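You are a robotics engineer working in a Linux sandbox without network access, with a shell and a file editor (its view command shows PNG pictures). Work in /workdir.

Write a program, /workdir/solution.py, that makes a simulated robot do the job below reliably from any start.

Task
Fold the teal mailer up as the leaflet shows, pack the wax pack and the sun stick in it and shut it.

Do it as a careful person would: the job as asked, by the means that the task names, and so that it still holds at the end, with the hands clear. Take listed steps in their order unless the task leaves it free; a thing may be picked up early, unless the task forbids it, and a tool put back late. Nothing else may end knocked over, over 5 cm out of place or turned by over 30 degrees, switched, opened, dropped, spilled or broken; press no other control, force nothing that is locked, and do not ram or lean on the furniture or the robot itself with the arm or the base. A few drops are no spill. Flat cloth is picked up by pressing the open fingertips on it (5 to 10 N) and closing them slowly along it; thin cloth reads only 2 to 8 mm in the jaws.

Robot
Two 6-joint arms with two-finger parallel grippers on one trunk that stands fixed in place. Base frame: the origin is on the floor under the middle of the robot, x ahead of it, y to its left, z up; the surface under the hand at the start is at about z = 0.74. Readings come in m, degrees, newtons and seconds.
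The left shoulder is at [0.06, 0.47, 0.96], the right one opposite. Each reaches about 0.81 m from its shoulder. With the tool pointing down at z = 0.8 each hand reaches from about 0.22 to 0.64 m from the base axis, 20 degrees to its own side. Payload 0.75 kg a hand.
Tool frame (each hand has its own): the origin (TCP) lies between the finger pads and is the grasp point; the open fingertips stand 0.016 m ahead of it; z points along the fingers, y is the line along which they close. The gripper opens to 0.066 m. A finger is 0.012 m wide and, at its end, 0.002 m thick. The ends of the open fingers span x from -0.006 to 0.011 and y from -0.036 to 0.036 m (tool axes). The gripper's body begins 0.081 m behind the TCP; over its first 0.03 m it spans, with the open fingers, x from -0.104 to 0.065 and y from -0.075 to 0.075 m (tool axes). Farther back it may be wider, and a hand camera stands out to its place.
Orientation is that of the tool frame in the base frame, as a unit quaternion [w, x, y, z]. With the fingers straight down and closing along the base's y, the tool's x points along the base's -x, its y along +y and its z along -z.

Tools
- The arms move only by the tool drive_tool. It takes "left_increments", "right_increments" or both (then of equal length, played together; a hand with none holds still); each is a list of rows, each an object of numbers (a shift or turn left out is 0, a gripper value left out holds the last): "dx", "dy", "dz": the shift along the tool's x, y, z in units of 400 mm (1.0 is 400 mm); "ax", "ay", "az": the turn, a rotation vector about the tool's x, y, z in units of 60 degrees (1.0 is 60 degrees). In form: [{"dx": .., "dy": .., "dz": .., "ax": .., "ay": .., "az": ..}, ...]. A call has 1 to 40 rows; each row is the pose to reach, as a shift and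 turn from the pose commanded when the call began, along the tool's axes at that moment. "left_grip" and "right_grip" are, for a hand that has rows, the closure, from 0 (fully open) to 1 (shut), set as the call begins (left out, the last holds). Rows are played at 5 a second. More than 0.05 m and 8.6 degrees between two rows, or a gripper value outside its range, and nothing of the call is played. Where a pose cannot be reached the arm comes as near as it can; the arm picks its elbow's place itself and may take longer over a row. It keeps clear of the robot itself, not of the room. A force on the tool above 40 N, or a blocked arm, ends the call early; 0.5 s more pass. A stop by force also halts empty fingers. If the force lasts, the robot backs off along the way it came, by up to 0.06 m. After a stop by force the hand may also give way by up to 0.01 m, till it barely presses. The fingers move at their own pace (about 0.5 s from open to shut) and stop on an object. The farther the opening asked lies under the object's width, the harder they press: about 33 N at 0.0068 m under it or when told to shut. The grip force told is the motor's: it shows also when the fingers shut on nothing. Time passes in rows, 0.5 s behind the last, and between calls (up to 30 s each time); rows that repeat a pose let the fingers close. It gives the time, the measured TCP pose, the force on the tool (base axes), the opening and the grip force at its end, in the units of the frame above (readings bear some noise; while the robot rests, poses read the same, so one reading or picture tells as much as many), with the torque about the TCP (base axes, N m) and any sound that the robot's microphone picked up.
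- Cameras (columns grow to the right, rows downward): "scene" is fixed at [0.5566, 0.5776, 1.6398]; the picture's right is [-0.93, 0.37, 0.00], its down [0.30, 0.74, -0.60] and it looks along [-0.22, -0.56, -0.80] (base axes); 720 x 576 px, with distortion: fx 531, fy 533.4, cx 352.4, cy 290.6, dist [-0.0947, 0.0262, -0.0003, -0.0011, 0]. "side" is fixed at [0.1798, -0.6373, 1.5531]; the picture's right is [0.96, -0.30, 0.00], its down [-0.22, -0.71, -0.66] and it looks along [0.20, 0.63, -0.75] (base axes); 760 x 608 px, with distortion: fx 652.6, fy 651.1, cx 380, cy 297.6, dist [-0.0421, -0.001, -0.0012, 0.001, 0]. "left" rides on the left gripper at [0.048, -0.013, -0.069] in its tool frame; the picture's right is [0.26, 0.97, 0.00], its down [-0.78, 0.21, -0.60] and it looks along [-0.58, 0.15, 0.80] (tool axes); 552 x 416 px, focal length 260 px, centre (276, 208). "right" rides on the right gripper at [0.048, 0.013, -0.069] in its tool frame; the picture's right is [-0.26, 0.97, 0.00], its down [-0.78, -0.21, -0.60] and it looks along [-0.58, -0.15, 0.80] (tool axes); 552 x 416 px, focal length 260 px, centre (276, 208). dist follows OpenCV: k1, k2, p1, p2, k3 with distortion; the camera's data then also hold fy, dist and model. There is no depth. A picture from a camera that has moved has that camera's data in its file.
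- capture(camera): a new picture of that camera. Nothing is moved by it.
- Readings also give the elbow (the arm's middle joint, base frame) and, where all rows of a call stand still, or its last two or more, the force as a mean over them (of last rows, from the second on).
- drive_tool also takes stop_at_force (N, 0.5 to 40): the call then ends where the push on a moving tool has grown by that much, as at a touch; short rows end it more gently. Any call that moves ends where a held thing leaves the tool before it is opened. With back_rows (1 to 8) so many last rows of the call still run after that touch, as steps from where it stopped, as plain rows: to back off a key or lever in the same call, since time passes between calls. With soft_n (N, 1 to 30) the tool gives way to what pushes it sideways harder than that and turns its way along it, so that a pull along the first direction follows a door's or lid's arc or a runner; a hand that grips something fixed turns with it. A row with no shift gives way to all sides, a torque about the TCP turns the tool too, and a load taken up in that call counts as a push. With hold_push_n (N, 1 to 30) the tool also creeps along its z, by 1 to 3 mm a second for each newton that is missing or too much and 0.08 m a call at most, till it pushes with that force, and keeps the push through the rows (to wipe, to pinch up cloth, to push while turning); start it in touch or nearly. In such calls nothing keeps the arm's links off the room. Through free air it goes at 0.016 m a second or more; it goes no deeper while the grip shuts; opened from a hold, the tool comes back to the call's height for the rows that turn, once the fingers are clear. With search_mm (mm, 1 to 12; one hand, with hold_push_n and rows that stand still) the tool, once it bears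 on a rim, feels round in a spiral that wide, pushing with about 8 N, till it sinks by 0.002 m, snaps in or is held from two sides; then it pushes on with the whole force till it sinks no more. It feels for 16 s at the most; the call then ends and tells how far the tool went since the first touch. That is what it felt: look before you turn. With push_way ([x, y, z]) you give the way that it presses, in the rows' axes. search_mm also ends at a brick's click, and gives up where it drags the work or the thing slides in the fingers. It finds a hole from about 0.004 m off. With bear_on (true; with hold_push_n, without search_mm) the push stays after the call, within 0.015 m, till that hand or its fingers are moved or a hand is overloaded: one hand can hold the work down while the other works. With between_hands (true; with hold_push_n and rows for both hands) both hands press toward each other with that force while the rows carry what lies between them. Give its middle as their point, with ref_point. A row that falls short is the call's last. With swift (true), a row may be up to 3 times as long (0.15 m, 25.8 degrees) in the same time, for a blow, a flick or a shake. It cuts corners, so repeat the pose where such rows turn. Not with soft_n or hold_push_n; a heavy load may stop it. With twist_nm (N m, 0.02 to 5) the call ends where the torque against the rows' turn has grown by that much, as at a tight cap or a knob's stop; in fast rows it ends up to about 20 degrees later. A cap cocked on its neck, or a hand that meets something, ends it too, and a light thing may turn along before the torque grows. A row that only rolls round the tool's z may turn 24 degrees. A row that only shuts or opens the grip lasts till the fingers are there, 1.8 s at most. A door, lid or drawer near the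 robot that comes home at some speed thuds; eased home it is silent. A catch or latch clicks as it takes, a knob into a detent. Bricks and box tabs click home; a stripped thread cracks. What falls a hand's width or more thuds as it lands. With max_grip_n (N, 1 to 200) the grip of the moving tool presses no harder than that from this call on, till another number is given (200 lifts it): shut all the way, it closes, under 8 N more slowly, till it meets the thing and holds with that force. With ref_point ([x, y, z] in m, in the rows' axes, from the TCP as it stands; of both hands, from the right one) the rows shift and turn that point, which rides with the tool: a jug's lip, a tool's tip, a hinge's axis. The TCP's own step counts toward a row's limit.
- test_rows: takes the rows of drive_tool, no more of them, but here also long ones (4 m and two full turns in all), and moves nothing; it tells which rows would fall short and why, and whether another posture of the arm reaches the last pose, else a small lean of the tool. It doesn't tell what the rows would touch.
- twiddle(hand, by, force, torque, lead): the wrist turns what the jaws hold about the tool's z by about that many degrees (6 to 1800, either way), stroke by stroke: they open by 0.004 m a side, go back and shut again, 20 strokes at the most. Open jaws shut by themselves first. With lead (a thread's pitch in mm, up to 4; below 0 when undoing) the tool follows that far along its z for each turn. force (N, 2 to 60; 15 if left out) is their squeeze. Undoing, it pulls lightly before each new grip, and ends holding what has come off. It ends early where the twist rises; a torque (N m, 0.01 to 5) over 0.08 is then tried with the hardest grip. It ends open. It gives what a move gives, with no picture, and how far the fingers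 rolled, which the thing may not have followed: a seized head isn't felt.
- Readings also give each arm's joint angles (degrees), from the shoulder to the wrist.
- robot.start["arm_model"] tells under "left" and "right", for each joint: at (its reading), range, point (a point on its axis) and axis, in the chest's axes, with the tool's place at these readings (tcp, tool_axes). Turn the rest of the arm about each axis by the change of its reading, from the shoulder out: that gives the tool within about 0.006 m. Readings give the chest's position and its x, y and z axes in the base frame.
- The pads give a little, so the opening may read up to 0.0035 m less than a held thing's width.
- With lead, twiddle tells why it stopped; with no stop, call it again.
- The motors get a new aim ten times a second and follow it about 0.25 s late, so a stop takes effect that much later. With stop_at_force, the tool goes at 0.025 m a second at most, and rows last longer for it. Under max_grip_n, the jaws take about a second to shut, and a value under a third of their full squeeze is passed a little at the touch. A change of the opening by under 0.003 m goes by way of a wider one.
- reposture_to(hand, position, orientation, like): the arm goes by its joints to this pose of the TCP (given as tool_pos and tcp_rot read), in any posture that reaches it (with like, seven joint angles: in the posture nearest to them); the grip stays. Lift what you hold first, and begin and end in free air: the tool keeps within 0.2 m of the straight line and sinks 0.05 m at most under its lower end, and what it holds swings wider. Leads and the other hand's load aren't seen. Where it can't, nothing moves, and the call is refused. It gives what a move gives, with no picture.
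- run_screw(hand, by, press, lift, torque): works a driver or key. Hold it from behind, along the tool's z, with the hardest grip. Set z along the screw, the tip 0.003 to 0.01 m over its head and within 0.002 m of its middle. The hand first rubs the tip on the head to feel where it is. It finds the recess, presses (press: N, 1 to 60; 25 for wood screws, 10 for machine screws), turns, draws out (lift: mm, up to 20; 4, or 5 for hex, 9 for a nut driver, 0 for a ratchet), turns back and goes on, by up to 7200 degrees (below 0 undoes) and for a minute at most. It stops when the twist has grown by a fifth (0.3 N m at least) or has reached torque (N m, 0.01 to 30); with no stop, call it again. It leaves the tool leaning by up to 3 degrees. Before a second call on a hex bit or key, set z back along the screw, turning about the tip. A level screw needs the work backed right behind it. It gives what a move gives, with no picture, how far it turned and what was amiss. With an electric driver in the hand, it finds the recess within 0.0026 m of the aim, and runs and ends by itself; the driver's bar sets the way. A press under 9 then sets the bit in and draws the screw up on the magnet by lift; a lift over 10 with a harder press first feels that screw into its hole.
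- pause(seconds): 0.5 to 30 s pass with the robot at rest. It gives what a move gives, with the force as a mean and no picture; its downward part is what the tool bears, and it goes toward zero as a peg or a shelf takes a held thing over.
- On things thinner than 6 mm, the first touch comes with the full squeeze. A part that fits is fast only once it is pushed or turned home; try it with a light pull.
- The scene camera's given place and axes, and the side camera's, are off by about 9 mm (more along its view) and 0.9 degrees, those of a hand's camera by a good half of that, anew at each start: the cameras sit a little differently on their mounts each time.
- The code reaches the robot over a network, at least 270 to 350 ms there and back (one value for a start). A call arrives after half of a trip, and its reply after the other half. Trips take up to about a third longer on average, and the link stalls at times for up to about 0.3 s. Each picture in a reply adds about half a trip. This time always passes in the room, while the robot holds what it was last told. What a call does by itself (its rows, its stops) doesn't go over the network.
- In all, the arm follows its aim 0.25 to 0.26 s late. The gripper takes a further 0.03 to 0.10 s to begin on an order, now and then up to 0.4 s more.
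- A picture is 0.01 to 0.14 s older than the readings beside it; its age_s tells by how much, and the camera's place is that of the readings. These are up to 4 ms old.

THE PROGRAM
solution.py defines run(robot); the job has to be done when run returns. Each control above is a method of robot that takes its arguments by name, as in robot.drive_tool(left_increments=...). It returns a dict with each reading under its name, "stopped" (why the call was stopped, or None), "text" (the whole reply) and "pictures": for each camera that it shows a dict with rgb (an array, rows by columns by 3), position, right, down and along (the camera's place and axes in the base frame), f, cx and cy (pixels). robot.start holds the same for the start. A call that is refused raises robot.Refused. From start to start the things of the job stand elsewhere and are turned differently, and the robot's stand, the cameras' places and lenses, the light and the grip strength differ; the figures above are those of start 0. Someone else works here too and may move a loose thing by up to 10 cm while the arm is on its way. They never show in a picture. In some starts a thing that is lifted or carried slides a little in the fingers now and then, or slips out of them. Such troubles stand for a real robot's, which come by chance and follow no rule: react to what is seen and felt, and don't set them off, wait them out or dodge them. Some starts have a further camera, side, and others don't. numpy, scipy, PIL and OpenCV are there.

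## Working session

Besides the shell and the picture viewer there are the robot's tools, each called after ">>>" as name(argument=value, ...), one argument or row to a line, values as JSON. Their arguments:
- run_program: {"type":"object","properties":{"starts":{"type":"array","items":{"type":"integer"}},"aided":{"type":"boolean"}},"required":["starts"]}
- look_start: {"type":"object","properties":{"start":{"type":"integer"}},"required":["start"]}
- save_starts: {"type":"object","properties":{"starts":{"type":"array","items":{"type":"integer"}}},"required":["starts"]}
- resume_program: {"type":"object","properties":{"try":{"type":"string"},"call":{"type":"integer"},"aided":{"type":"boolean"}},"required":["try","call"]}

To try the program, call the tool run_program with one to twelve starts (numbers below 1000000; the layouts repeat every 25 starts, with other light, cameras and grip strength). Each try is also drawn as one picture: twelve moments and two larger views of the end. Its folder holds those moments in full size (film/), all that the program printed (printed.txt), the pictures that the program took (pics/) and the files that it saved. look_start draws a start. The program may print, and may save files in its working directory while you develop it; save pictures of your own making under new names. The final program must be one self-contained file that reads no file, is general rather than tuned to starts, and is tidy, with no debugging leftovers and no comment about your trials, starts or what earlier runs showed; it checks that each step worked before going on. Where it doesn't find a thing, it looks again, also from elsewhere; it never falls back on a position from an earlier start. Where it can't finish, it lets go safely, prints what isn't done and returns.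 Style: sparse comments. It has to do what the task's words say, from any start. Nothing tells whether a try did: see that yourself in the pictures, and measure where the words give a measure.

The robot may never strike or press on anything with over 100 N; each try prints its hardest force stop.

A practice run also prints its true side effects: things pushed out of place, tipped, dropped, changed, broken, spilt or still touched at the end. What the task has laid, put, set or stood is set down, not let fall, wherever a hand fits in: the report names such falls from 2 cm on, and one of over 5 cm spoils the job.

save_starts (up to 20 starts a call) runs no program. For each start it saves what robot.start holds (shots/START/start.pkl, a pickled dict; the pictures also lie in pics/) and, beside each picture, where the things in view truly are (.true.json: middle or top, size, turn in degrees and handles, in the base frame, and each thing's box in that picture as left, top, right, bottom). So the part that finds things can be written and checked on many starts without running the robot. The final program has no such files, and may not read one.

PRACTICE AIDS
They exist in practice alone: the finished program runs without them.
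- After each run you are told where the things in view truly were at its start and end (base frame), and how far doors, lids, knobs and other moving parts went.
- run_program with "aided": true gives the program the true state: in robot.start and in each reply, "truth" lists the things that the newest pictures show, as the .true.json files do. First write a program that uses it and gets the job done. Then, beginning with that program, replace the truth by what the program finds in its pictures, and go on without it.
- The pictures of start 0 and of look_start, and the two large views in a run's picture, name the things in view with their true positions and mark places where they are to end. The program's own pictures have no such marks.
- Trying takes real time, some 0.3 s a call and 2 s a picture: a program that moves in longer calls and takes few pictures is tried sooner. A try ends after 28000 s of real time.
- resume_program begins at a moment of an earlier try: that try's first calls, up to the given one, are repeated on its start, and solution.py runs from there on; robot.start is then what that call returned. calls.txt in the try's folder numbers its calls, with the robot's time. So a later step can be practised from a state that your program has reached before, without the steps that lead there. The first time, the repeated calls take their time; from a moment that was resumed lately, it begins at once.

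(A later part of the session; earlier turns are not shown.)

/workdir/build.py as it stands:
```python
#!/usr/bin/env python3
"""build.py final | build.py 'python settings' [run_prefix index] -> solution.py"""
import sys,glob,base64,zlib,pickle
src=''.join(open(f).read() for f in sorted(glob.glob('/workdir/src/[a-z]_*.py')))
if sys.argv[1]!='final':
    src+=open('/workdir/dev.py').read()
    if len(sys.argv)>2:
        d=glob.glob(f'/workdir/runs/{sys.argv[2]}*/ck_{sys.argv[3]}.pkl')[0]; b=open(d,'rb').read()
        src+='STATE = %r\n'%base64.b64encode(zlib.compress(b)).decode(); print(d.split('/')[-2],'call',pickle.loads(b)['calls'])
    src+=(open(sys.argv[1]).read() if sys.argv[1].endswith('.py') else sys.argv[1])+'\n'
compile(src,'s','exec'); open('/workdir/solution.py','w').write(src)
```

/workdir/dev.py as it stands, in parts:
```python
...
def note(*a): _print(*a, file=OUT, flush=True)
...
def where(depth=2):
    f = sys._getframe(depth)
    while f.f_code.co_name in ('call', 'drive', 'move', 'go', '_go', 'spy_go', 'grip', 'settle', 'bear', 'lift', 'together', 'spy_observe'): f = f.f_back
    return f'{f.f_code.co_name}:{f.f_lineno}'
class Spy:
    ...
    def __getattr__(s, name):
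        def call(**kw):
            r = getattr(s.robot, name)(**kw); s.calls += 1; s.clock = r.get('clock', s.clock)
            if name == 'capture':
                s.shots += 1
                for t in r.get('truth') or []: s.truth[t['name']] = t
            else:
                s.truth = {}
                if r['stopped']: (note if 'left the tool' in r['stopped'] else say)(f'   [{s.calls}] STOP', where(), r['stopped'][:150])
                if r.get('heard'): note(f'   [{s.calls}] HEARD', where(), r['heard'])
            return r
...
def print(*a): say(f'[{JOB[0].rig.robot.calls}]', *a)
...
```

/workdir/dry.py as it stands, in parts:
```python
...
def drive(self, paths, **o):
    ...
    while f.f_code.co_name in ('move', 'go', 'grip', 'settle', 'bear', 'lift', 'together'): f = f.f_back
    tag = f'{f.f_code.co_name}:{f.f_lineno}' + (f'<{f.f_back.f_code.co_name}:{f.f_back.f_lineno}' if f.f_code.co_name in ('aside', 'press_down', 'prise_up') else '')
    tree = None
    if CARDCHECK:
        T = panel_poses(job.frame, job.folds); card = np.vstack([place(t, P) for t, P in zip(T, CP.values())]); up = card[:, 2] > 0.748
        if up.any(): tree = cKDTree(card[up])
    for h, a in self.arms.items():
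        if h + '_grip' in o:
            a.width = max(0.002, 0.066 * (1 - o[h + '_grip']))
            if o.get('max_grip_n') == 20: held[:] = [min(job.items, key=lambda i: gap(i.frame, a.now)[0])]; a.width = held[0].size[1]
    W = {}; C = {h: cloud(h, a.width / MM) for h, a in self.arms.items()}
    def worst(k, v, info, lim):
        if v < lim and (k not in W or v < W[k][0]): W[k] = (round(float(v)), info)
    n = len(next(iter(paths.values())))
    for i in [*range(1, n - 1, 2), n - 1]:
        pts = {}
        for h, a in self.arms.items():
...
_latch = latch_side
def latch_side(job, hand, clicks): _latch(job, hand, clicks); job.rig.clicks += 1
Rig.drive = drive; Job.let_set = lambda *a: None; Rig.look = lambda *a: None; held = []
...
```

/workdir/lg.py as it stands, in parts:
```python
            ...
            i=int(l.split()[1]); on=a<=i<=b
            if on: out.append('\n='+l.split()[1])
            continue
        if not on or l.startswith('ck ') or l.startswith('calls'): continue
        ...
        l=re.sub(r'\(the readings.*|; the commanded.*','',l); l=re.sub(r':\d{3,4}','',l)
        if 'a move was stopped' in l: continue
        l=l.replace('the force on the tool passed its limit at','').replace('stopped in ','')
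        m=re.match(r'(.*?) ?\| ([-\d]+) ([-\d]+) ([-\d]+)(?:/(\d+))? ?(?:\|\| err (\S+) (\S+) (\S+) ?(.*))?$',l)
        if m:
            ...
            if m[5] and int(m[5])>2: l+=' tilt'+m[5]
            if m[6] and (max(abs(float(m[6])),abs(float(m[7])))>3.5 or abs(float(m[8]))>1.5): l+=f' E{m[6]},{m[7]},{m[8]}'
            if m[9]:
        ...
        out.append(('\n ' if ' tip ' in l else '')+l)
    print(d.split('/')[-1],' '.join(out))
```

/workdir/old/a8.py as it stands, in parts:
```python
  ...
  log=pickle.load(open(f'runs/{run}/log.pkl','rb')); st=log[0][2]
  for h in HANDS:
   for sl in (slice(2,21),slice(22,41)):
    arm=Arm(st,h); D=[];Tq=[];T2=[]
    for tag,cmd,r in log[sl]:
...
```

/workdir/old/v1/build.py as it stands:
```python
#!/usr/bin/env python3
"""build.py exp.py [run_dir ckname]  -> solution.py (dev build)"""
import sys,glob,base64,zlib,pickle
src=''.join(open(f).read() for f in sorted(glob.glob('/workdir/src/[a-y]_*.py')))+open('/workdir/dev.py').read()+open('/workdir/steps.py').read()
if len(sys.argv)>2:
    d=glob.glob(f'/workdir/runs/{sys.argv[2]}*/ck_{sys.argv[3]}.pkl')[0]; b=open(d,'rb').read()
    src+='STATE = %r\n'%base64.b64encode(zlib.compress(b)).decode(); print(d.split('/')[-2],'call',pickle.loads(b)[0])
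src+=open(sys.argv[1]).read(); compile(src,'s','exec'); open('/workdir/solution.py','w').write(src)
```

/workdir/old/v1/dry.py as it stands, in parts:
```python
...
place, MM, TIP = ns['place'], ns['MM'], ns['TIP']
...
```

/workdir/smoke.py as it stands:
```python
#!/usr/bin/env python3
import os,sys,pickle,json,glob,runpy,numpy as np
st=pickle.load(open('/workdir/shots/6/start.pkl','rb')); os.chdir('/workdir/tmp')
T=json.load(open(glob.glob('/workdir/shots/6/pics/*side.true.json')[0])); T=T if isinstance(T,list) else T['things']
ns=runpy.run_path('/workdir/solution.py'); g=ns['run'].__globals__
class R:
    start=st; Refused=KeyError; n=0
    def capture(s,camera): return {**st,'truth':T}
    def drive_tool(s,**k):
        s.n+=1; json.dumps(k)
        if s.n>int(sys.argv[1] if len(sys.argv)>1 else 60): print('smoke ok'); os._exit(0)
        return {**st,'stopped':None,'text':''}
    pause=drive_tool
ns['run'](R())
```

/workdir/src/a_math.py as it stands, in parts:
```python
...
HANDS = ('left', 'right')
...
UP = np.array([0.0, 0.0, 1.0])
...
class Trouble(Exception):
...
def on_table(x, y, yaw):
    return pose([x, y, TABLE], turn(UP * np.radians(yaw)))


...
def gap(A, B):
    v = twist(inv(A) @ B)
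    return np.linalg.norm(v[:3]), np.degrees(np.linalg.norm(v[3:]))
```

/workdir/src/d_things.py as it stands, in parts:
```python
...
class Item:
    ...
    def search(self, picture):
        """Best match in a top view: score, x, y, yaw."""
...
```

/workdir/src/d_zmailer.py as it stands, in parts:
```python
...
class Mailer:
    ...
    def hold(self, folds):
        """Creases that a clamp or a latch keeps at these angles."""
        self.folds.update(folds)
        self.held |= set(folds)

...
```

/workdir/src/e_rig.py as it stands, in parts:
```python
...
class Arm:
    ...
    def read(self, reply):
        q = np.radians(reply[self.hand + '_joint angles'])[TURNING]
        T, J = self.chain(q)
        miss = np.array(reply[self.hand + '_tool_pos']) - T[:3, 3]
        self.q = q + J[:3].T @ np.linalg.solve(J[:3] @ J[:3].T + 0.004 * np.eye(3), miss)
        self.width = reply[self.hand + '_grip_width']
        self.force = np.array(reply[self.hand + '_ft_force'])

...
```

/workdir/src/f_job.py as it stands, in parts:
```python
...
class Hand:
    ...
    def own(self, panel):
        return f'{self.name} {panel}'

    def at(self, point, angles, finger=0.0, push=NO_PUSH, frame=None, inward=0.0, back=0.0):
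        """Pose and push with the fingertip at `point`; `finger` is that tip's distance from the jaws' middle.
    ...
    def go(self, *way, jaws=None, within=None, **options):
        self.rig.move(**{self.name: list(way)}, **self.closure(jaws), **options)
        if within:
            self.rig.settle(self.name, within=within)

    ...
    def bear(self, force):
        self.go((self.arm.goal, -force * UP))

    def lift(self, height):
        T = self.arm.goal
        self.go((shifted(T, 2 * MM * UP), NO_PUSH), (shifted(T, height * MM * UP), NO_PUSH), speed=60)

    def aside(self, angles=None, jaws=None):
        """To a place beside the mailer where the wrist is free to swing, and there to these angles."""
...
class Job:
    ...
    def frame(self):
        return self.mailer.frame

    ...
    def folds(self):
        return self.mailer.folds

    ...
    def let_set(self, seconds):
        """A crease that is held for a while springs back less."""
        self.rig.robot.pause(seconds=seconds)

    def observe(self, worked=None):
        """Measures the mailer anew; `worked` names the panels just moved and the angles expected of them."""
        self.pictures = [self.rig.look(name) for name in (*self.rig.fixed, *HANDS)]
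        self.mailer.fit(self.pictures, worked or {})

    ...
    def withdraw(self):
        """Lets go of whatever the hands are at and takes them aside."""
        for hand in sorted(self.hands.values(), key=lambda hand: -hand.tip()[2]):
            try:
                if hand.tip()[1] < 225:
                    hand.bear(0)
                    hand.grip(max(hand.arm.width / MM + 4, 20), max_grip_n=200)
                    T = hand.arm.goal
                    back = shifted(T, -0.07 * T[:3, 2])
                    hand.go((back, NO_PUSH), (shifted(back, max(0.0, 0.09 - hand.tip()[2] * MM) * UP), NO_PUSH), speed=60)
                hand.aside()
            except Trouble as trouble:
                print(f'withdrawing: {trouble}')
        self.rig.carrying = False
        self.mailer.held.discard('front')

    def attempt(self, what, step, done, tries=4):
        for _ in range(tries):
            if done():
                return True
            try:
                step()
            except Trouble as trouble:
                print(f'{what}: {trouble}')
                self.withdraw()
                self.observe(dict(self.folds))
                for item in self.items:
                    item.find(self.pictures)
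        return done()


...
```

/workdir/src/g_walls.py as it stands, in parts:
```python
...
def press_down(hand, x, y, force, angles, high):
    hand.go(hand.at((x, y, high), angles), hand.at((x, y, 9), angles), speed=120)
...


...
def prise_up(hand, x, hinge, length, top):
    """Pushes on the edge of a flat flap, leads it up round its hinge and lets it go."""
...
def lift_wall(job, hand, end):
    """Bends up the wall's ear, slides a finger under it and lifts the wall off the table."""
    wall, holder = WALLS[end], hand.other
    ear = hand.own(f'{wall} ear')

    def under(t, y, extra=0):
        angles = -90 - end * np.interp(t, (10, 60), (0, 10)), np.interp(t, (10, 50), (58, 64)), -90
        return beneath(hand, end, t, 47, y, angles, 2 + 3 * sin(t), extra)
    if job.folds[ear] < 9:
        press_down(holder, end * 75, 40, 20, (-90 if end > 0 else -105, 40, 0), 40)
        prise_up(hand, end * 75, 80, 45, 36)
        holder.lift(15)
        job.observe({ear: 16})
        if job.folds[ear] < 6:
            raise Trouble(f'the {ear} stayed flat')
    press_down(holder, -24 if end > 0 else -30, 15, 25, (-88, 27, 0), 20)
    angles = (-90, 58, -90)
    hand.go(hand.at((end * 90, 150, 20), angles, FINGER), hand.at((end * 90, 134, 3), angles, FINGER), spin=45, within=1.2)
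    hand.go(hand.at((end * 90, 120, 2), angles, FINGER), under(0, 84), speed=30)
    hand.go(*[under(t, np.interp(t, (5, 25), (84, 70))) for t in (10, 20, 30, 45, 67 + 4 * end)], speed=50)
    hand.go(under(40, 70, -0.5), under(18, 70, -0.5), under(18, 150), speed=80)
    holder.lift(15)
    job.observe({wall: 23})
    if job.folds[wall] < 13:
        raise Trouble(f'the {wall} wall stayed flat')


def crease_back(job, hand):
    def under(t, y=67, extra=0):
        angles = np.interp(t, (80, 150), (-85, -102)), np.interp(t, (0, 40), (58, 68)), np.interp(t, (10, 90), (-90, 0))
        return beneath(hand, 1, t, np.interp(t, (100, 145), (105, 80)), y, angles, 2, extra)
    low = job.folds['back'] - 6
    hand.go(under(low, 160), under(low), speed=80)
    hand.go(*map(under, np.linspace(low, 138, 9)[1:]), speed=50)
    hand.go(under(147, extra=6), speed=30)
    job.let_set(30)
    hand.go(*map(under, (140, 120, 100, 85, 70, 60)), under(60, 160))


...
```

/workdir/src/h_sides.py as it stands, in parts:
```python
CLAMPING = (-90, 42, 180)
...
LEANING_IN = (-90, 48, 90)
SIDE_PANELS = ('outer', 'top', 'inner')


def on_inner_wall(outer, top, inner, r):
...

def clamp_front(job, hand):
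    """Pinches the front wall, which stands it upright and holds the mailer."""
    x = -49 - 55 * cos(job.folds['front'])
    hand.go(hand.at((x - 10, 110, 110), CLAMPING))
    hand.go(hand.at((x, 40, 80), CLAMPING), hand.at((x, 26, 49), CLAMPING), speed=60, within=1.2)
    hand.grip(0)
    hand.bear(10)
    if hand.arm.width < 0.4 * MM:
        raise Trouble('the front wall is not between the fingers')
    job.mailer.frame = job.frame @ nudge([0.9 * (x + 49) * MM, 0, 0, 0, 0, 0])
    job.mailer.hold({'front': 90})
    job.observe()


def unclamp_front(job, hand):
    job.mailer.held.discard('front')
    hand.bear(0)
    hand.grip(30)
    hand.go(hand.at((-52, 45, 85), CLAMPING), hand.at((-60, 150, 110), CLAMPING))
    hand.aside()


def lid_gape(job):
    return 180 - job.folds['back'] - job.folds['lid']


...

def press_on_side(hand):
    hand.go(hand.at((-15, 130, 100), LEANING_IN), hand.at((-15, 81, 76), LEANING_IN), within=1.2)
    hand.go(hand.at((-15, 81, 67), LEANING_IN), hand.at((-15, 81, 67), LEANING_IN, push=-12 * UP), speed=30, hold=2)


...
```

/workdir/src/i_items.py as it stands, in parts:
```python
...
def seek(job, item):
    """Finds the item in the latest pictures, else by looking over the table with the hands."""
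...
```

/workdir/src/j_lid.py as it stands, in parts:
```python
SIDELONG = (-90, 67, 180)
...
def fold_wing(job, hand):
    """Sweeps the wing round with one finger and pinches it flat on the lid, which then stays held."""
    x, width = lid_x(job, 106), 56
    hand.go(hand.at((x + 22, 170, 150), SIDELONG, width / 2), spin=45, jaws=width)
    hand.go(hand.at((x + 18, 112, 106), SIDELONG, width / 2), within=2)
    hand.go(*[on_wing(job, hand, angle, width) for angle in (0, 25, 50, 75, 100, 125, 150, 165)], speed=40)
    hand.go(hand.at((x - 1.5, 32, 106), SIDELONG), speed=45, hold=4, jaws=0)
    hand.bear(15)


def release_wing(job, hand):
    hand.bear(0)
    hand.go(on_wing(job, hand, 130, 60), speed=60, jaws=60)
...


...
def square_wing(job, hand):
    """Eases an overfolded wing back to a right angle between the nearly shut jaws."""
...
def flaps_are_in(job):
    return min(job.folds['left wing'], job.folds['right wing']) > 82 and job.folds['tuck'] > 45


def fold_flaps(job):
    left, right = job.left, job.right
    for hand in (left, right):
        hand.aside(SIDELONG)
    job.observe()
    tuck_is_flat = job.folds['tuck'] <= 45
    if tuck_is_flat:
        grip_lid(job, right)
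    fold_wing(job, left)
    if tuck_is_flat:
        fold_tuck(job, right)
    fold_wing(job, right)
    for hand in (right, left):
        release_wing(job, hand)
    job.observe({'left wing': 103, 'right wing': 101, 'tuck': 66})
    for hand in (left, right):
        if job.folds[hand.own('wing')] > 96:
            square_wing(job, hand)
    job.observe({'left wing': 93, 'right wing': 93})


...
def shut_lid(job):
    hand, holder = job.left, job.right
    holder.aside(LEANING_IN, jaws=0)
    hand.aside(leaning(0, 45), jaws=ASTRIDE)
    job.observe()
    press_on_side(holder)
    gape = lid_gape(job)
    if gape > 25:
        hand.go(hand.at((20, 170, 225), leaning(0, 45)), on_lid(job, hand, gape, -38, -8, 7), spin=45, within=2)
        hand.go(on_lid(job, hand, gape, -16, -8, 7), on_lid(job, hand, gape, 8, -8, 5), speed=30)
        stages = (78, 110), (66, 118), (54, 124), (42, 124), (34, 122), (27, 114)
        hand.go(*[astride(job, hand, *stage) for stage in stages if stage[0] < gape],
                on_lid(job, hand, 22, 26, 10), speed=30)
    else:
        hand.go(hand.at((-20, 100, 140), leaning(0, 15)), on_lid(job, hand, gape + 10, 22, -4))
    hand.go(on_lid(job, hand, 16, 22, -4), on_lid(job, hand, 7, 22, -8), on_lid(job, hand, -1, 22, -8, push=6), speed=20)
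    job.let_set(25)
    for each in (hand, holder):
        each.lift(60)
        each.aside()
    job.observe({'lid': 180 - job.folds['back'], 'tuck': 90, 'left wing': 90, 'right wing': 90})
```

```bash
cd /workdir; python3 - <<'EOF'
def sub(p, *pairs):
    s=open(p).read()
    for a,b in pairs:
        assert s.count(a)==1, (p,a,s.count(a))
        s=s.replace(a,b)
    open(p,'w').write(s)
sub('src/g_walls.py',
('''    if job.folds[ear] < 9:
        press_down(holder, end * 75, 40, 20, (-90 if end > 0 else -105, 40, 0), 40)
        prise_up(hand, end * 75, 80, 45, 36)
        holder.lift(15)
        job.observe({ear: 16})
        if job.folds[ear] < 6:
            raise Trouble(f'the {ear} stayed flat')
''','''    if job.folds[ear] < 9:
        press_down(holder, end * 75, 40, 20, (-90 if end > 0 else -105, 40, 0), 40)
        for _ in range(3):
            prise_up(hand, end * 75, 80, 45, 36)
            job.observe({ear: 12})
            if job.folds[ear] > 6.5:
                break
        else:
            raise Trouble(f'the {ear} stayed flat')
        holder.lift(15)
'''),
("low = job.folds['back'] - 6","low = max(job.folds['back'] - 14, 5)"))
sub('src/h_sides.py',
('''def press_on_side(hand):
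    hand.go(hand.at((-15, 130, 100), LEANING_IN), hand.at((-15, 81, 76), LEANING_IN), within=1.2)
    hand.go(hand.at((-15, 81, 67), LEANING_IN), hand.at((-15, 81, 67), LEANING_IN, push=-12 * UP), speed=30, hold=2)
''','''def press_on_side(hand, y):
    hand.go(hand.at((-15, 130, 100), LEANING_IN), hand.at((-15, y, 76), LEANING_IN), within=1.2)
    hand.go(hand.at((-15, y, 67), LEANING_IN), hand.at((-15, y, 67), LEANING_IN, push=-12 * UP), speed=30, hold=2)
'''),
("        press_on_side(hand)\n","        press_on_side(hand, 73)\n"),
('''    job.mailer.hold({'front': 90})
    job.observe()
''','''    job.mailer.hold({'front': 90})
    if is_astray(job):
        hand.bear(0)
        job.mailer.frame = BOX_PLACE
        hand.go(hand.at((-49, 26, 49), CLAMPING), speed=50, spin=15)
        hand.bear(10)
    job.observe()
'''),
('''def clamp_front(job, hand):
    """Pinches the front wall, which stands it upright and holds the mailer."""''','''def is_astray(job):
    shift, angle = gap(job.frame, BOX_PLACE)
    return shift > 28 * MM or angle > 9


def clamp_front(job, hand):
    """Pinches the front wall, which stands it upright and holds the mailer, and draws a strayed mailer back."""'''),
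('''def lid_gape(job):''','''def bring_back(job):
    if is_astray(job):
        hand = job.left if job.frame[1, 3] > 0 else job.right
        hand.aside(CLAMPING, jaws=33)
        job.observe()
        clamp_front(job, hand)
        unclamp_front(job, hand)
        job.observe()


def lid_gape(job):'''),
("SIDE_PANELS = ('outer', 'top', 'inner')\n","SIDE_PANELS = ('outer', 'top', 'inner')\nBOX_PLACE = on_table(0.398, 0, 0)\n"))
sub('src/i_items.py',("    job.observe()\n    seek(job, item)\n    inside","    job.observe()\n    bring_back(job)\n    seek(job, item)\n    inside"))
sub('src/j_lid.py',
("press_on_side(holder)","press_on_side(holder, 81)"),
('''    hand.go(hand.at((x - 1.5, 32, 106), SIDELONG), speed=45, hold=4, jaws=0)
    hand.bear(15)
''','''    hand.go(hand.at((x - 1.5, 32, 106), SIDELONG), speed=45, hold=4, jaws=0)
    if hand.arm.width < 4 * MM:
        raise Trouble(f'the {hand.name} wing is not between the fingers')
    job.mailer.hold({hand.own('wing'): 95})
    hand.bear(15)
'''),
('''    return min(job.folds['left wing'], job.folds['right wing']) > 82 and job.folds['tuck'] > 45
''','''    return job.folds['left wing'] > 75 and job.folds['right wing'] > 75 and job.folds['tuck'] > 45
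'''),
('''    left, right = job.left, job.right
    for hand in (left, right):
        hand.aside(SIDELONG)
''','''    left, right = job.left, job.right
    job.observe()
    bring_back(job)
    for hand in (left, right):
        hand.aside(SIDELONG)
'''),
('''    fold_wing(job, right)
    for hand in (right, left):
        release_wing(job, hand)
    job.observe({'left wing': 103, 'right wing': 101, 'tuck': 66})
    for hand in (left, right):
        if job.folds[hand.own('wing')] > 96:
            square_wing(job, hand)
    job.observe({'left wing': 93, 'right wing': 93})
''','''    fold_wing(job, right)
    job.let_set(8)
    for hand in (right, left):
        release_wing(job, hand)
    job.observe({'tuck': 66})
    for hand in (left, right):
        square_wing(job, hand)
    job.observe()
'''))
sub('src/f_job.py',("max(hand.arm.width / MM + 4, 20)","max(hand.arm.width / MM + 4, 25)"),("def attempt(self, what, step, done, tries=4)","def attempt(self, what, step, done, tries=5)"))
EOF
sed -i 's/def latch_side(job, hand, clicks): _latch(job, hand, clicks); job.rig.clicks += 1/def latch_side(job, hand): _latch(job, hand); job.rig.clicks += 1/; s/a.width = max(0.002, 0.066/a.width = max(0.005 if f.f_code.co_name == "fold_wing" else 0.002, 0.066/' dry.py; time ./dry.py 0 3 7 12 17 21 2>&1 | tail -40
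```

```text
0 xb=0.347 336 2653; 3 xb=0.360 350 2778; 7 xb=0.347 336 2645; 12 xb=0.360 343 2732; 17 xb=0.345 350 2753; 21 xb=0.360 336 2647; 
press_down:1083<lift_wall:1182 hands 21 rail/stalk [0, 3, 7, 12, 17, 21]
press_down:1084<lift_wall:1182 hands 21 rail/stalk [0, 3, 7, 12, 17, 21]
fold_ear:1258 hands 17 rail/rail [0, 3, 7, 12, 17, 21]
latch_side:1431 hands 19 finger/rail [0, 3, 7, 12, 17, 21]
pick:1538 platform 8 rail [7]
pick:1539 platform 7 rail [7]
real	0m26.976s
user	0m26.777s
sys	0m0.165s
```

```bash
cd /workdir; python3 - <<'EOF'
s=open('dev.py').read()
s=s.replace("                if r.get('heard'):","""                for h in HANDS:
                    if kw.get(h + '_grip', 0) > 0.99 and where().split(':')[0] in ('fold_wing', 'latch_side', 'stand_back_wall', 'fold_tuck', 'grip_lid'): note(f"   w{r[h + '_grip_width'] * 1000:.1f}")
                if r.get('heard'):""")
open('dev.py','w').write(s)
s=open('lg.py').read()
s=s.replace("        if 'a move was stopped' in l: continue\n","        if 'a move was stopped' in l: continue\n        l=re.sub(r'^\\[\\d+\\] (raise_wall|fold_ears|fold_side|fold_flaps|lift_wall|pack|shut_lid|seek|lift_side) ', '· ', l); l=re.sub(r'^\\[\\d+\\] HEARD latch_side', '', l); l=re.sub(r'^\\[\\d+\\] (clamp_front|stroke)', lambda m: m[1][:5], l)\n")
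s=s.replace("if m[6] and (max(abs(float(m[6])),abs(float(m[7])))>3.5 or abs(float(m[8]))>1.5)","if m[6] and (max(abs(float(m[6])),abs(float(m[7])))>5.5 or abs(float(m[8]))>1.8)")
s=s.replace("if on: out.append('\\n='+l.split()[1])","if on: out.append('='+l.split()[1]+'['+re.search(r'call (\\d+)',l)[1]+']')")
s=s.replace("print(d.split('/')[-1],' '.join(out))","print(d.split('/')[-1],re.sub(r'(· +)+','· ',' '.join(out)))")
open('lg.py','w').write(s)
EOF
./build.py 'ck_before("roll_side","shut_lid","lift_side"); _attempt.__defaults__=(3,)'; python3 -u smoke.py 40 2>&1 | tail -3
```

```text
[57] making room for the sun stick: the sun stick is no longer there
[72] making room for the sun stick: the sun stick is no longer there
smoke ok
```

>>> run_program(
  starts=[101,102,104,105,107,108,110,111,113,114,115,116],
  aided=true,
)

```text
start 101: the program ran to its end; ended at 1341 s after 656 calls; force stops 0; side effects: none; picture: runs/066_start101/film.png
truly, at the start (base frame, m): teal mailer middle [0.37, -0.109, 0.741], turned 17.0 degrees; wax pack middle [0.444, 0.335, 0.75], turned -148.0 degrees; teal mailer inside top [0.368, -0.105, 0.743], turned 17.0 degrees; sun stick middle [0.438, -0.315, 0.749], turned 163.0 degrees; teal mailer lid middle [0.322, 0.043, 0.741], turned to -0.0 degrees (shut 90.0, open 0.0); teal mailer right lid wing middle [0.413, 0.071, 0.741], turned to 0.0 degrees (shut 90.0, open 0.0); teal mailer tuck flap middle [0.3, 0.115, 0.741], turned to -0.0 degrees (shut 90.0, open 0.0); teal mailer back wall middle [0.346, -0.032, 0.741], turned to -0.0 degrees (shut 90.0, open 0.0); teal mailer right back ear middle [0.443, -0.004, 0.741], turned to 0.0 degrees (shut 90.0, open 0.0); teal mailer left lid wing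 middle [0.232, 0.015, 0.741], turned to 0.0 degrees (shut 90.0, open 0.0); teal mailer left back ear middle [0.249, -0.064, 0.741], turned to 0.0 degrees (shut 90.0, open 0.0); teal mailer front wall middle [0.393, -0.186, 0.741], turned to 0.0 degrees (shut 90.0, open 0.0); teal mailer right outer wall middle [0.479, -0.075, 0.741], turned to -0.0 degrees (shut 90.0, open 0.0); teal mailer left front ear middle [0.296, -0.215, 0.741], turned to -0.0 degrees (shut 90.0, open 0.0); teal mailer right front ear middle [0.49, -0.154, 0.741], turned to -0.0 degrees (shut 90.0, open 0.0); teal mailer right wall top middle [0.513, -0.064, 0.741], turned to -0.0 degrees (shut 90.0, open 0.0)
truly, at the end (base frame, m): teal mailer middle [0.4, 0.008, 0.742], turned -91.0 degrees; wax pack middle [0.44, 0.431, 0.75], turned -129.0 degrees; teal mailer inside top [0.404, 0.008, 0.743], turned -91.0 degrees; sun stick middle [0.44, -0.439, 0.749], turned 130.0 degrees; teal mailer left inner wall middle [0.404, 0.189, 0.757], turned to 1.5 degrees (shut 90.0, open 0.0); teal mailer left wall top middle [0.404, 0.158, 0.743], turned to 22.5 degrees (shut 90.0, open 0.0); teal mailer left lid wing middle [0.458, 0.102, 0.852], turned to 0.5 degrees (shut 90.0, open 0.0); teal mailer right lid wing middle [0.453, -0.088, 0.851], turned to -0.3 degrees (shut 90.0, open 0.0); teal mailer left front ear middle [0.362, 0.109, 0.772], turned to 25.5 degrees (shut 90.0, open 0.0); teal mailer right wall top middle [0.398, -0.072, 0.804], turned to 91.3 degrees (shut 90.0, open 0.0); teal mailer left outer wall middle [0.403, 0.123, 0.742], turned to -0.2 degrees (shut 90.0, open 0.0); teal mailer right outer wall middle [0.398, -0.075, 0.773], turned to 89.5 degrees (shut 90.0, open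 0.0); teal mailer right inner wall middle [0.398, -0.068, 0.774], turned to 88.1 degrees (shut 90.0, open 0.0); teal mailer left back ear middle [0.432, 0.083, 0.773], turned to 102.6 degrees (shut 90.0, open 0.0); teal mailer right back ear middle [0.427, -0.072, 0.773], turned to 89.4 degrees (shut 90.0, open 0.0); teal mailer lid middle [0.455, 0.007, 0.852], turned to -0.1 degrees (shut 90.0, open 0.0)
truly, parts that move: teal mailer lid turns from 90 (shut) to 0 (open) degrees: -0 at the start, -4.9 to 13.9 on the way, -0.1 at the end; teal mailer right lid wing turns from 90 (shut) to 0 (open) degrees: 0 at the start, -1 to 0.5 on the way, -0.3 at the end; teal mailer tuck flap turns from 90 (shut) to 0 (open) degrees: -0 at the start, -0 to 0.5 on the way, 0.2 at the end; teal mailer back wall turns from 90 (shut) to 0 (open) degrees: -0 at the start, -0 to 88.6 on the way, 86.6 at the end; teal mailer right back ear turns from 90 (shut) to 0 (open) degrees: 0 at the start, -39.5 to 169.7 on the way, 89.4 at the end; teal mailer left lid wing turns from 90 (shut) to 0 (open) degrees: 0 at the start, 0 to 1.5 on the way, 0.5 at the end; teal mailer left back ear turns from 90 (shut) to 0 (open) degrees: 0 at the start, -40.7 to 172 on the way, 102.6 at the end; teal mailer front wall turns from 90 (shut) to 0 (open) degrees: 0 at the start, 0 to 142.3 on the way, 89 at the end
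[421] folding the right side: the side flap stayed flat
[542] folding the left side: the side flap stayed down
[592] folding the left side: the side flap stayed down
[644] folding the left side: the side flap stayed down
[656] Not done: folding the left side; packing the sun stick; packing the wax pack; folding the wings and the tuck; shutting the lid
calls 656 clock 1338.6 F=87 B=88 Lid=1 Tk=0 lo=1 lt=24 li=3 lfe=26 lbe=103 lw=1 ro=90 rt=92 ri=88 rfe=90 rbe=89 rw=1

start 102: the program ran to its end; ended at 1466 s after 652 calls; force stops 0; side effects: none; picture: runs/066_start102/film.png
truly, at the start (base frame, m): teal mailer middle [0.382, -0.053, 0.741], turned -50.0 degrees; wax pack middle [0.499, 0.312, 0.75], turned 104.0 degrees; teal mailer inside top [0.385, -0.051, 0.743], turned -50.0 degrees; sun stick middle [0.438, -0.3, 0.749], turned 175.0 degrees; teal mailer right front ear middle [0.387, -0.182, 0.741], turned to -0.0 degrees (shut 90.0, open 0.0); teal mailer right outer wall middle [0.456, -0.141, 0.741], turned to -0.0 degrees (shut 90.0, open 0.0); teal mailer front wall middle [0.321, -0.105, 0.741], turned to 0.0 degrees (shut 90.0, open 0.0); teal mailer right wall top middle [0.479, -0.167, 0.741], turned to -0.0 degrees (shut 90.0, open 0.0); teal mailer left back ear middle [0.377, 0.075, 0.741], turned to 0.0 degrees (shut 90.0, open 0.0); teal mailer right inner wall middle [0.501, -0.193, 0.741], turned to -0.0 degrees (shut 90.0, open 0.0); teal mailer left wall top middle [0.285, 0.061, 0.741], turned to -0.0 degrees (shut 90.0, open 0.0); teal mailer left inner wall middle [0.263, 0.087, 0.741], turned to -0.0 degrees (shut 90.0, open 0.0); teal mailer left outer wall middle [0.308, 0.035, 0.741], turned to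 -0.0 degrees (shut 90.0, open 0.0); teal mailer left lid wing middle [0.442, 0.122, 0.741], turned to 0.0 degrees (shut 90.0, open 0.0); teal mailer right back ear middle [0.508, -0.079, 0.741], turned to 0.0 degrees (shut 90.0, open 0.0); teal mailer back wall middle [0.444, -0.001, 0.741], turned to -0.0 degrees (shut 90.0, open 0.0)
truly, at the end (base frame, m): teal mailer middle [0.397, -0.015, 0.741], turned -85.0 degrees; teal mailer left wall top middle [0.39, 0.065, 0.804], turned to 93.6 degrees (shut 90.0, open 0.0); teal mailer right wall top middle [0.404, -0.095, 0.805], turned to 88.9 degrees (shut 90.0, open 0.0); teal mailer left outer wall middle [0.39, 0.068, 0.773], turned to 89.6 degrees (shut 90.0, open 0.0); teal mailer right outer wall middle [0.405, -0.098, 0.773], turned to 89.6 degrees (shut 90.0, open 0.0); teal mailer left inner wall middle [0.391, 0.061, 0.773], turned to 85.8 degrees (shut 90.0, open 0.0); teal mailer left lid wing middle [0.393, 0.056, 0.779], turned to 92.4 degrees (shut 90.0, open 0.0); teal mailer right inner wall middle [0.404, -0.091, 0.774], turned to 90.4 degrees (shut 90.0, open 0.0); teal mailer right lid wing middle [0.405, -0.086, 0.779], turned to 92.3 degrees (shut 90.0, open 0.0); teal mailer lid middle [0.398, -0.015, 0.802], turned to 91.5 degrees (shut 90.0, open 0.0); teal mailer front wall middle [0.347, -0.019, 0.773], turned to 88.1 degrees (shut 90.0, open 0.0); teal mailer tuck flap middle [0.351, -0.019, 0.772], turned to 88.1 degrees (shut 90.0, open 0.0); teal mailer back wall middle [0.445, -0.011, 0.773], turned to 91.2 degrees (shut 90.0, open 0.0); leaflet middle [0.727, 0.114, 0.873], turned -85.0 degrees
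truly, parts that move: teal mailer right front ear turns from 90 (shut) to 0 (open) degrees: -0 at the start, -19.7 to 163.4 on the way, 89.4 at the end; teal mailer right outer wall turns from 90 (shut) to 0 (open) degrees: -0 at the start, -0.2 to 90.7 on the way, 89.6 at the end; teal mailer front wall turns from 90 (shut) to 0 (open) degrees: 0 at the start, 0 to 145.2 on the way, 88.1 at the end; teal mailer right wall top turns from 90 (shut) to 0 (open) degrees: -0 at the start, -0.1 to 98.8 on the way, 88.9 at the end; teal mailer left back ear turns from 90 (shut) to 0 (open) degrees: 0 at the start, -39.9 to 170.9 on the way, 89.4 at the end; teal mailer right inner wall turns from 90 (shut) to 0 (open) degrees: -0 at the start, -0 to 108.1 on the way, 90.4 at the end; teal mailer left wall top turns from 90 (shut) to 0 (open) degrees: -0 at the start, -0.1 to 99.3 on the way, 93.6 at the end; teal mailer left inner wall turns from 90 (shut) to 0 (open) degrees: -0 at the start, -0 to 109.1 on the way, 85.8 at the end
[652] The mailer is folded, packed and shut.
calls 652 clock 1463.3 F=90 B=88 Lid=92 Tk=88 lo=90 lt=95 li=84 lfe=90 lbe=90 lw=92 ro=90 rt=87 ri=92 rfe=90 rbe=89 rw=92

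start 104: the program ran to its end; ended at 1552 s after 716 calls; force stops 0; side effects: none; picture: runs/066_start104/film.png
truly, at the start (base frame, m): teal mailer middle [0.412, -0.113, 0.741], turned 40.0 degrees; wax pack middle [0.335, 0.235, 0.75], turned -107.0 degrees; teal mailer inside top [0.409, -0.11, 0.743], turned 40.0 degrees; sun stick middle [0.385, -0.329, 0.749], turned 43.0 degrees; teal mailer right lid wing middle [0.382, 0.07, 0.741], turned to 0.0 degrees (shut 90.0, open 0.0); teal mailer lid middle [0.309, 0.009, 0.741], turned to -0.0 degrees (shut 90.0, open 0.0); teal mailer back wall middle [0.36, -0.051, 0.741], turned to -0.0 degrees (shut 90.0, open 0.0); teal mailer right back ear middle [0.438, 0.013, 0.741], turned to 0.0 degrees (shut 90.0, open 0.0); teal mailer tuck flap middle [0.261, 0.067, 0.741], turned to -0.0 degrees (shut 90.0, open 0.0); teal mailer left front ear middle [0.385, -0.239, 0.741], turned to -0.0 degrees (shut 90.0, open 0.0); teal mailer left outer wall middle [0.323, -0.187, 0.741], turned to -0.0 degrees (shut 90.0, open 0.0); teal mailer left wall top middle [0.297, -0.209, 0.741], turned to -0.0 degrees (shut 90.0, open 0.0); teal mailer left inner wall middle [0.271, -0.231, 0.741], turned to -0.0 degrees (shut 90.0, open 0.0); teal mailer left lid wing middle [0.237, -0.052, 0.741], turned to 0.0 degrees (shut 90.0, open 0.0); teal mailer right outer wall middle [0.5, -0.039, 0.741], turned to -0.0 degrees (shut 90.0, open 0.0); teal mailer left back ear middle [0.283, -0.118, 0.741], turned to 0.0 degrees (shut 90.0, open 0.0)
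truly, at the end (base frame, m): teal mailer middle [0.401, -0.009, 0.741], turned -88.0 degrees; teal mailer left wall top middle [0.397, 0.071, 0.804], turned to 92.6 degrees (shut 90.0, open 0.0); teal mailer right wall top middle [0.404, -0.089, 0.804], turned to 93.9 degrees (shut 90.0, open 0.0); teal mailer left outer wall middle [0.397, 0.074, 0.773], turned to 89.6 degrees (shut 90.0, open 0.0); teal mailer left front ear middle [0.367, 0.07, 0.773], turned to 89.5 degrees (shut 90.0, open 0.0); teal mailer left inner wall middle [0.397, 0.067, 0.774], turned to 86.7 degrees (shut 90.0, open 0.0); teal mailer left lid wing middle [0.4, 0.061, 0.779], turned to 94.2 degrees (shut 90.0, open 0.0); teal mailer right front ear middle [0.374, -0.09, 0.773], turned to 89.9 degrees (shut 90.0, open 0.0); teal mailer right outer wall middle [0.404, -0.092, 0.773], turned to 89.6 degrees (shut 90.0, open 0.0); teal mailer right inner wall middle [0.404, -0.085, 0.773], turned to 85.4 degrees (shut 90.0, open 0.0); teal mailer right lid wing middle [0.406, -0.081, 0.779], turned to 89.9 degrees (shut 90.0, open 0.0); teal mailer lid middle [0.401, -0.009, 0.802], turned to 91.6 degrees (shut 90.0, open 0.0); teal mailer tuck flap middle [0.354, -0.011, 0.772], turned to 87.9 degrees (shut 90.0, open 0.0); teal mailer front wall middle [0.349, -0.011, 0.773], turned to 84.9 degrees (shut 90.0, open 0.0); teal mailer back wall middle [0.449, -0.007, 0.773], turned to 91.2 degrees (shut 90.0, open 0.0); leaflet middle [0.775, -0.066, 0.873], turned -95.0 degrees
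truly, parts that move: teal mailer right lid wing turns from 90 (shut) to 0 (open) degrees: 0 at the start, -0.8 to 172 on the way, 89.9 at the end; teal mailer lid turns from 90 (shut) to 0 (open) degrees: -0 at the start, -6.2 to 91.6 on the way, 91.6 at the end; teal mailer back wall turns from 90 (shut) to 0 (open) degrees: -0 at the start, -0.1 to 91.2 on the way, 91.2 at the end; teal mailer right back ear turns from 90 (shut) to 0 (open) degrees: 0 at the start, -28.3 to 172 on the way, 89.4 at the end; teal mailer tuck flap turns from 90 (shut) to 0 (open) degrees: -0 at the start, -0 to 117.2 on the way, 87.9 at the end; teal mailer left front ear turns from 90 (shut) to 0 (open) degrees: -0 at the start, -15.8 to 163.8 on the way, 89.5 at the end; teal mailer left outer wall turns from 90 (shut) to 0 (open) degrees: -0 at the start, -1.5 to 90.4 on the way, 89.6 at the end; teal mailer left wall top turns from 90 (shut) to 0 (open) degrees: -0 at the start, -0.1 to 98.2 on the way, 92.6 at the end
[459] folding the left side: the side flap stayed down
[716] The mailer is folded, packed and shut.
calls 716 clock 1549.8 F=85 B=89 Lid=92 Tk=88 lo=90 lt=93 li=86 lfe=90 lbe=90 lw=94 ro=90 rt=95 ri=84 rfe=90 rbe=89 rw=92

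start 105: the program ran to its end; ended at 1463 s after 651 calls; force stops 0; side effects: none; picture: runs/066_start105/film.png
truly, at the start (base frame, m): teal mailer middle [0.37, -0.068, 0.741], turned -3.0 degrees; wax pack middle [0.306, 0.371, 0.75], turned 125.0 degrees; teal mailer inside top [0.37, -0.064, 0.743], turned -3.0 degrees; sun stick middle [0.277, -0.331, 0.749], turned 130.0 degrees; teal mailer lid middle [0.378, 0.091, 0.741], turned to -0.0 degrees (shut 90.0, open 0.0); teal mailer back wall middle [0.374, 0.013, 0.741], turned to -0.0 degrees (shut 90.0, open 0.0); teal mailer left lid wing middle [0.283, 0.096, 0.741], turned to 0.0 degrees (shut 90.0, open 0.0); teal mailer left back ear middle [0.273, 0.016, 0.741], turned to 0.0 degrees (shut 90.0, open 0.0); teal mailer tuck flap middle [0.382, 0.166, 0.741], turned to -0.0 degrees (shut 90.0, open 0.0); teal mailer front wall middle [0.366, -0.148, 0.741], turned to 0.0 degrees (shut 90.0, open 0.0); teal mailer right lid wing middle [0.473, 0.086, 0.741], turned to 0.0 degrees (shut 90.0, open 0.0); teal mailer right back ear middle [0.475, 0.006, 0.741], turned to 0.0 degrees (shut 90.0, open 0.0); teal mailer right front ear middle [0.467, -0.152, 0.741], turned to -0.0 degrees (shut 90.0, open 0.0); teal mailer left outer wall middle [0.255, -0.062, 0.741], turned to -0.0 degrees (shut 90.0, open 0.0); teal mailer left front ear middle [0.265, -0.142, 0.741], turned to -0.0 degrees (shut 90.0, open 0.0); teal mailer left wall top middle [0.22, -0.06, 0.741], turned to -0.0 degrees (shut 90.0, open 0.0)
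truly, at the end (base frame, m): teal mailer middle [0.393, -0.008, 0.741], turned -87.0 degrees; teal mailer left wall top middle [0.39, 0.072, 0.805], turned to 90.2 degrees (shut 90.0, open 0.0); teal mailer right wall top middle [0.397, -0.088, 0.804], turned to 94.4 degrees (shut 90.0, open 0.0); teal mailer left outer wall middle [0.389, 0.075, 0.773], turned to 89.6 degrees (shut 90.0, open 0.0); teal mailer right outer wall middle [0.397, -0.091, 0.773], turned to 89.6 degrees (shut 90.0, open 0.0); teal mailer left inner wall middle [0.39, 0.068, 0.774], turned to 89.2 degrees (shut 90.0, open 0.0); teal mailer left lid wing middle [0.392, 0.062, 0.78], turned to 95.8 degrees (shut 90.0, open 0.0); teal mailer right inner wall middle [0.397, -0.084, 0.773], turned to 84.9 degrees (shut 90.0, open 0.0); teal mailer right lid wing middle [0.398, -0.079, 0.779], turned to 92.7 degrees (shut 90.0, open 0.0); teal mailer lid middle [0.393, -0.008, 0.802], turned to 91.4 degrees (shut 90.0, open 0.0); teal mailer front wall middle [0.343, -0.01, 0.773], turned to 87.9 degrees (shut 90.0, open 0.0); teal mailer tuck flap middle [0.347, -0.01, 0.772], turned to 88.1 degrees (shut 90.0, open 0.0); teal mailer back wall middle [0.442, -0.006, 0.773], turned to 91.2 degrees (shut 90.0, open 0.0); leaflet middle [0.719, 0.0, 0.873], turned -90.0 degrees
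truly, parts that move: teal mailer lid turns from 90 (shut) to 0 (open) degrees: -0 at the start, -5.4 to 91.6 on the way, 91.4 at the end; teal mailer back wall turns from 90 (shut) to 0 (open) degrees: -0 at the start, -0.1 to 91.2 on the way, 91.2 at the end; teal mailer left lid wing turns from 90 (shut) to 0 (open) degrees: 0 at the start, 0 to 172 on the way, 95.8 at the end; teal mailer left back ear turns from 90 (shut) to 0 (open) degrees: 0 at the start, -33.1 to 172 on the way, 89.4 at the end; teal mailer tuck flap turns from 90 (shut) to 0 (open) degrees: -0 at the start, -1.1 to 117.1 on the way, 88.1 at the end; teal mailer front wall turns from 90 (shut) to 0 (open) degrees: 0 at the start, 0 to 142.8 on the way, 87.9 at the end; teal mailer right lid wing turns from 90 (shut) to 0 (open) degrees: 0 at the start, -1 to 172 on the way, 92.7 at the end; teal mailer right back ear turns from 90 (shut) to 0 (open) degrees: 0 at the start, -32.4 to 172 on the way, 89.4 at the end
[34] finding the mailer: the views of the flat mailer do not agree
[146] raising the back wall: the back wall stayed flat
[651] The mailer is folded, packed and shut.
calls 651 clock 1460.3 F=90 B=89 Lid=91 Tk=88 lo=90 lt=90 li=89 lfe=90 lbe=90 lw=96 ro=90 rt=95 ri=84 rfe=90 rbe=90 rw=93

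start 107: the program ran to its end; ended at 1360 s after 624 calls; force stops 0; side effects: none; picture: runs/066_start107/film.png
truly, at the start (base frame, m): teal mailer middle [0.373, -0.065, 0.741], turned -49.0 degrees; wax pack middle [0.264, 0.235, 0.75], turned 61.0 degrees; teal mailer inside top [0.376, -0.063, 0.743], turned -49.0 degrees; sun stick middle [0.417, -0.315, 0.749], turned -53.0 degrees; teal mailer right front ear middle [0.381, -0.194, 0.741], turned to -0.0 degrees (shut 90.0, open 0.0); teal mailer right outer wall middle [0.449, -0.152, 0.741], turned to -0.0 degrees (shut 90.0, open 0.0); teal mailer front wall middle [0.313, -0.119, 0.741], turned to 0.0 degrees (shut 90.0, open 0.0); teal mailer right wall top middle [0.472, -0.178, 0.741], turned to -0.0 degrees (shut 90.0, open 0.0); teal mailer right inner wall middle [0.495, -0.203, 0.741], turned to -0.0 degrees (shut 90.0, open 0.0); teal mailer right back ear middle [0.499, -0.089, 0.741], turned to 0.0 degrees (shut 90.0, open 0.0); teal mailer left back ear middle [0.365, 0.063, 0.741], turned to 0.0 degrees (shut 90.0, open 0.0); teal mailer back wall middle [0.433, -0.012, 0.741], turned to -0.0 degrees (shut 90.0, open 0.0); teal mailer left front ear middle [0.247, -0.042, 0.741], turned to -0.0 degrees (shut 90.0, open 0.0); teal mailer left wall top middle [0.274, 0.047, 0.741], turned to -0.0 degrees (shut 90.0, open 0.0); teal mailer left inner wall middle [0.251, 0.072, 0.741], turned to -0.0 degrees (shut 90.0, open 0.0); teal mailer left lid wing middle [0.429, 0.111, 0.741], turned to 0.0 degrees (shut 90.0, open 0.0)
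truly, at the end (base frame, m): teal mailer middle [0.407, -0.013, 0.741], turned -89.0 degrees; teal mailer left wall top middle [0.405, 0.067, 0.805], turned to 89.1 degrees (shut 90.0, open 0.0); teal mailer right wall top middle [0.408, -0.093, 0.804], turned to 93.8 degrees (shut 90.0, open 0.0); teal mailer left outer wall middle [0.405, 0.071, 0.773], turned to 89.6 degrees (shut 90.0, open 0.0); teal mailer left front ear middle [0.375, 0.067, 0.773], turned to 89.4 degrees (shut 90.0, open 0.0); teal mailer left inner wall middle [0.405, 0.064, 0.774], turned to 90.2 degrees (shut 90.0, open 0.0); teal mailer right outer wall middle [0.408, -0.096, 0.773], turned to 89.6 degrees (shut 90.0, open 0.0); teal mailer left lid wing middle [0.407, 0.058, 0.779], turned to 94.0 degrees (shut 90.0, open 0.0); teal mailer right front ear middle [0.378, -0.093, 0.773], turned to 89.6 degrees (shut 90.0, open 0.0); teal mailer right inner wall middle [0.408, -0.089, 0.773], turned to 85.5 degrees (shut 90.0, open 0.0); teal mailer right lid wing middle [0.41, -0.084, 0.779], turned to 91.8 degrees (shut 90.0, open 0.0); teal mailer lid middle [0.407, -0.013, 0.802], turned to 91.5 degrees (shut 90.0, open 0.0); teal mailer tuck flap middle [0.36, -0.014, 0.772], turned to 88.0 degrees (shut 90.0, open 0.0); teal mailer front wall middle [0.355, -0.014, 0.773], turned to 84.6 degrees (shut 90.0, open 0.0); teal mailer back wall middle [0.455, -0.012, 0.773], turned to 91.2 degrees (shut 90.0, open 0.0); leaflet middle [0.768, -0.113, 0.873], turned -85.0 degrees
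truly, parts that move: teal mailer right front ear turns from 90 (shut) to 0 (open) degrees: -0 at the start, -16.6 to 162.9 on the way, 89.6 at the end; teal mailer right outer wall turns from 90 (shut) to 0 (open) degrees: -0 at the start, -0.2 to 90.7 on the way, 89.6 at the end; teal mailer front wall turns from 90 (shut) to 0 (open) degrees: 0 at the start, 0 to 144.1 on the way, 84.6 at the end; teal mailer right wall top turns from 90 (shut) to 0 (open) degrees: -0 at the start, -0.2 to 99.3 on the way, 93.8 at the end; teal mailer right inner wall turns from 90 (shut) to 0 (open) degrees: -0 at the start, -0 to 108.8 on the way, 85.5 at the end; teal mailer right back ear turns from 90 (shut) to 0 (open) degrees: 0 at the start, -35.3 to 172 on the way, 89.8 at the end; teal mailer left back ear turns from 90 (shut) to 0 (open) degrees: 0 at the start, -35.3 to 172 on the way, 89.4 at the end; teal mailer back wall turns from 90 (shut) to 0 (open) degrees: -0 at the start, -0.1 to 91.2 on the way, 91.2 at the end
[624] The mailer is folded, packed and shut.
calls 624 clock 1358.2 F=85 B=91 Lid=92 Tk=88 lo=90 lt=89 li=90 lfe=90 lbe=90 lw=94 ro=90 rt=94 ri=85 rfe=90 rbe=90 rw=92

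start 108: the program ran to its end; ended at 1587 s after 725 calls; force stops 1, the hardest at 40 N; side effects: none; picture: runs/066_start108/film.png
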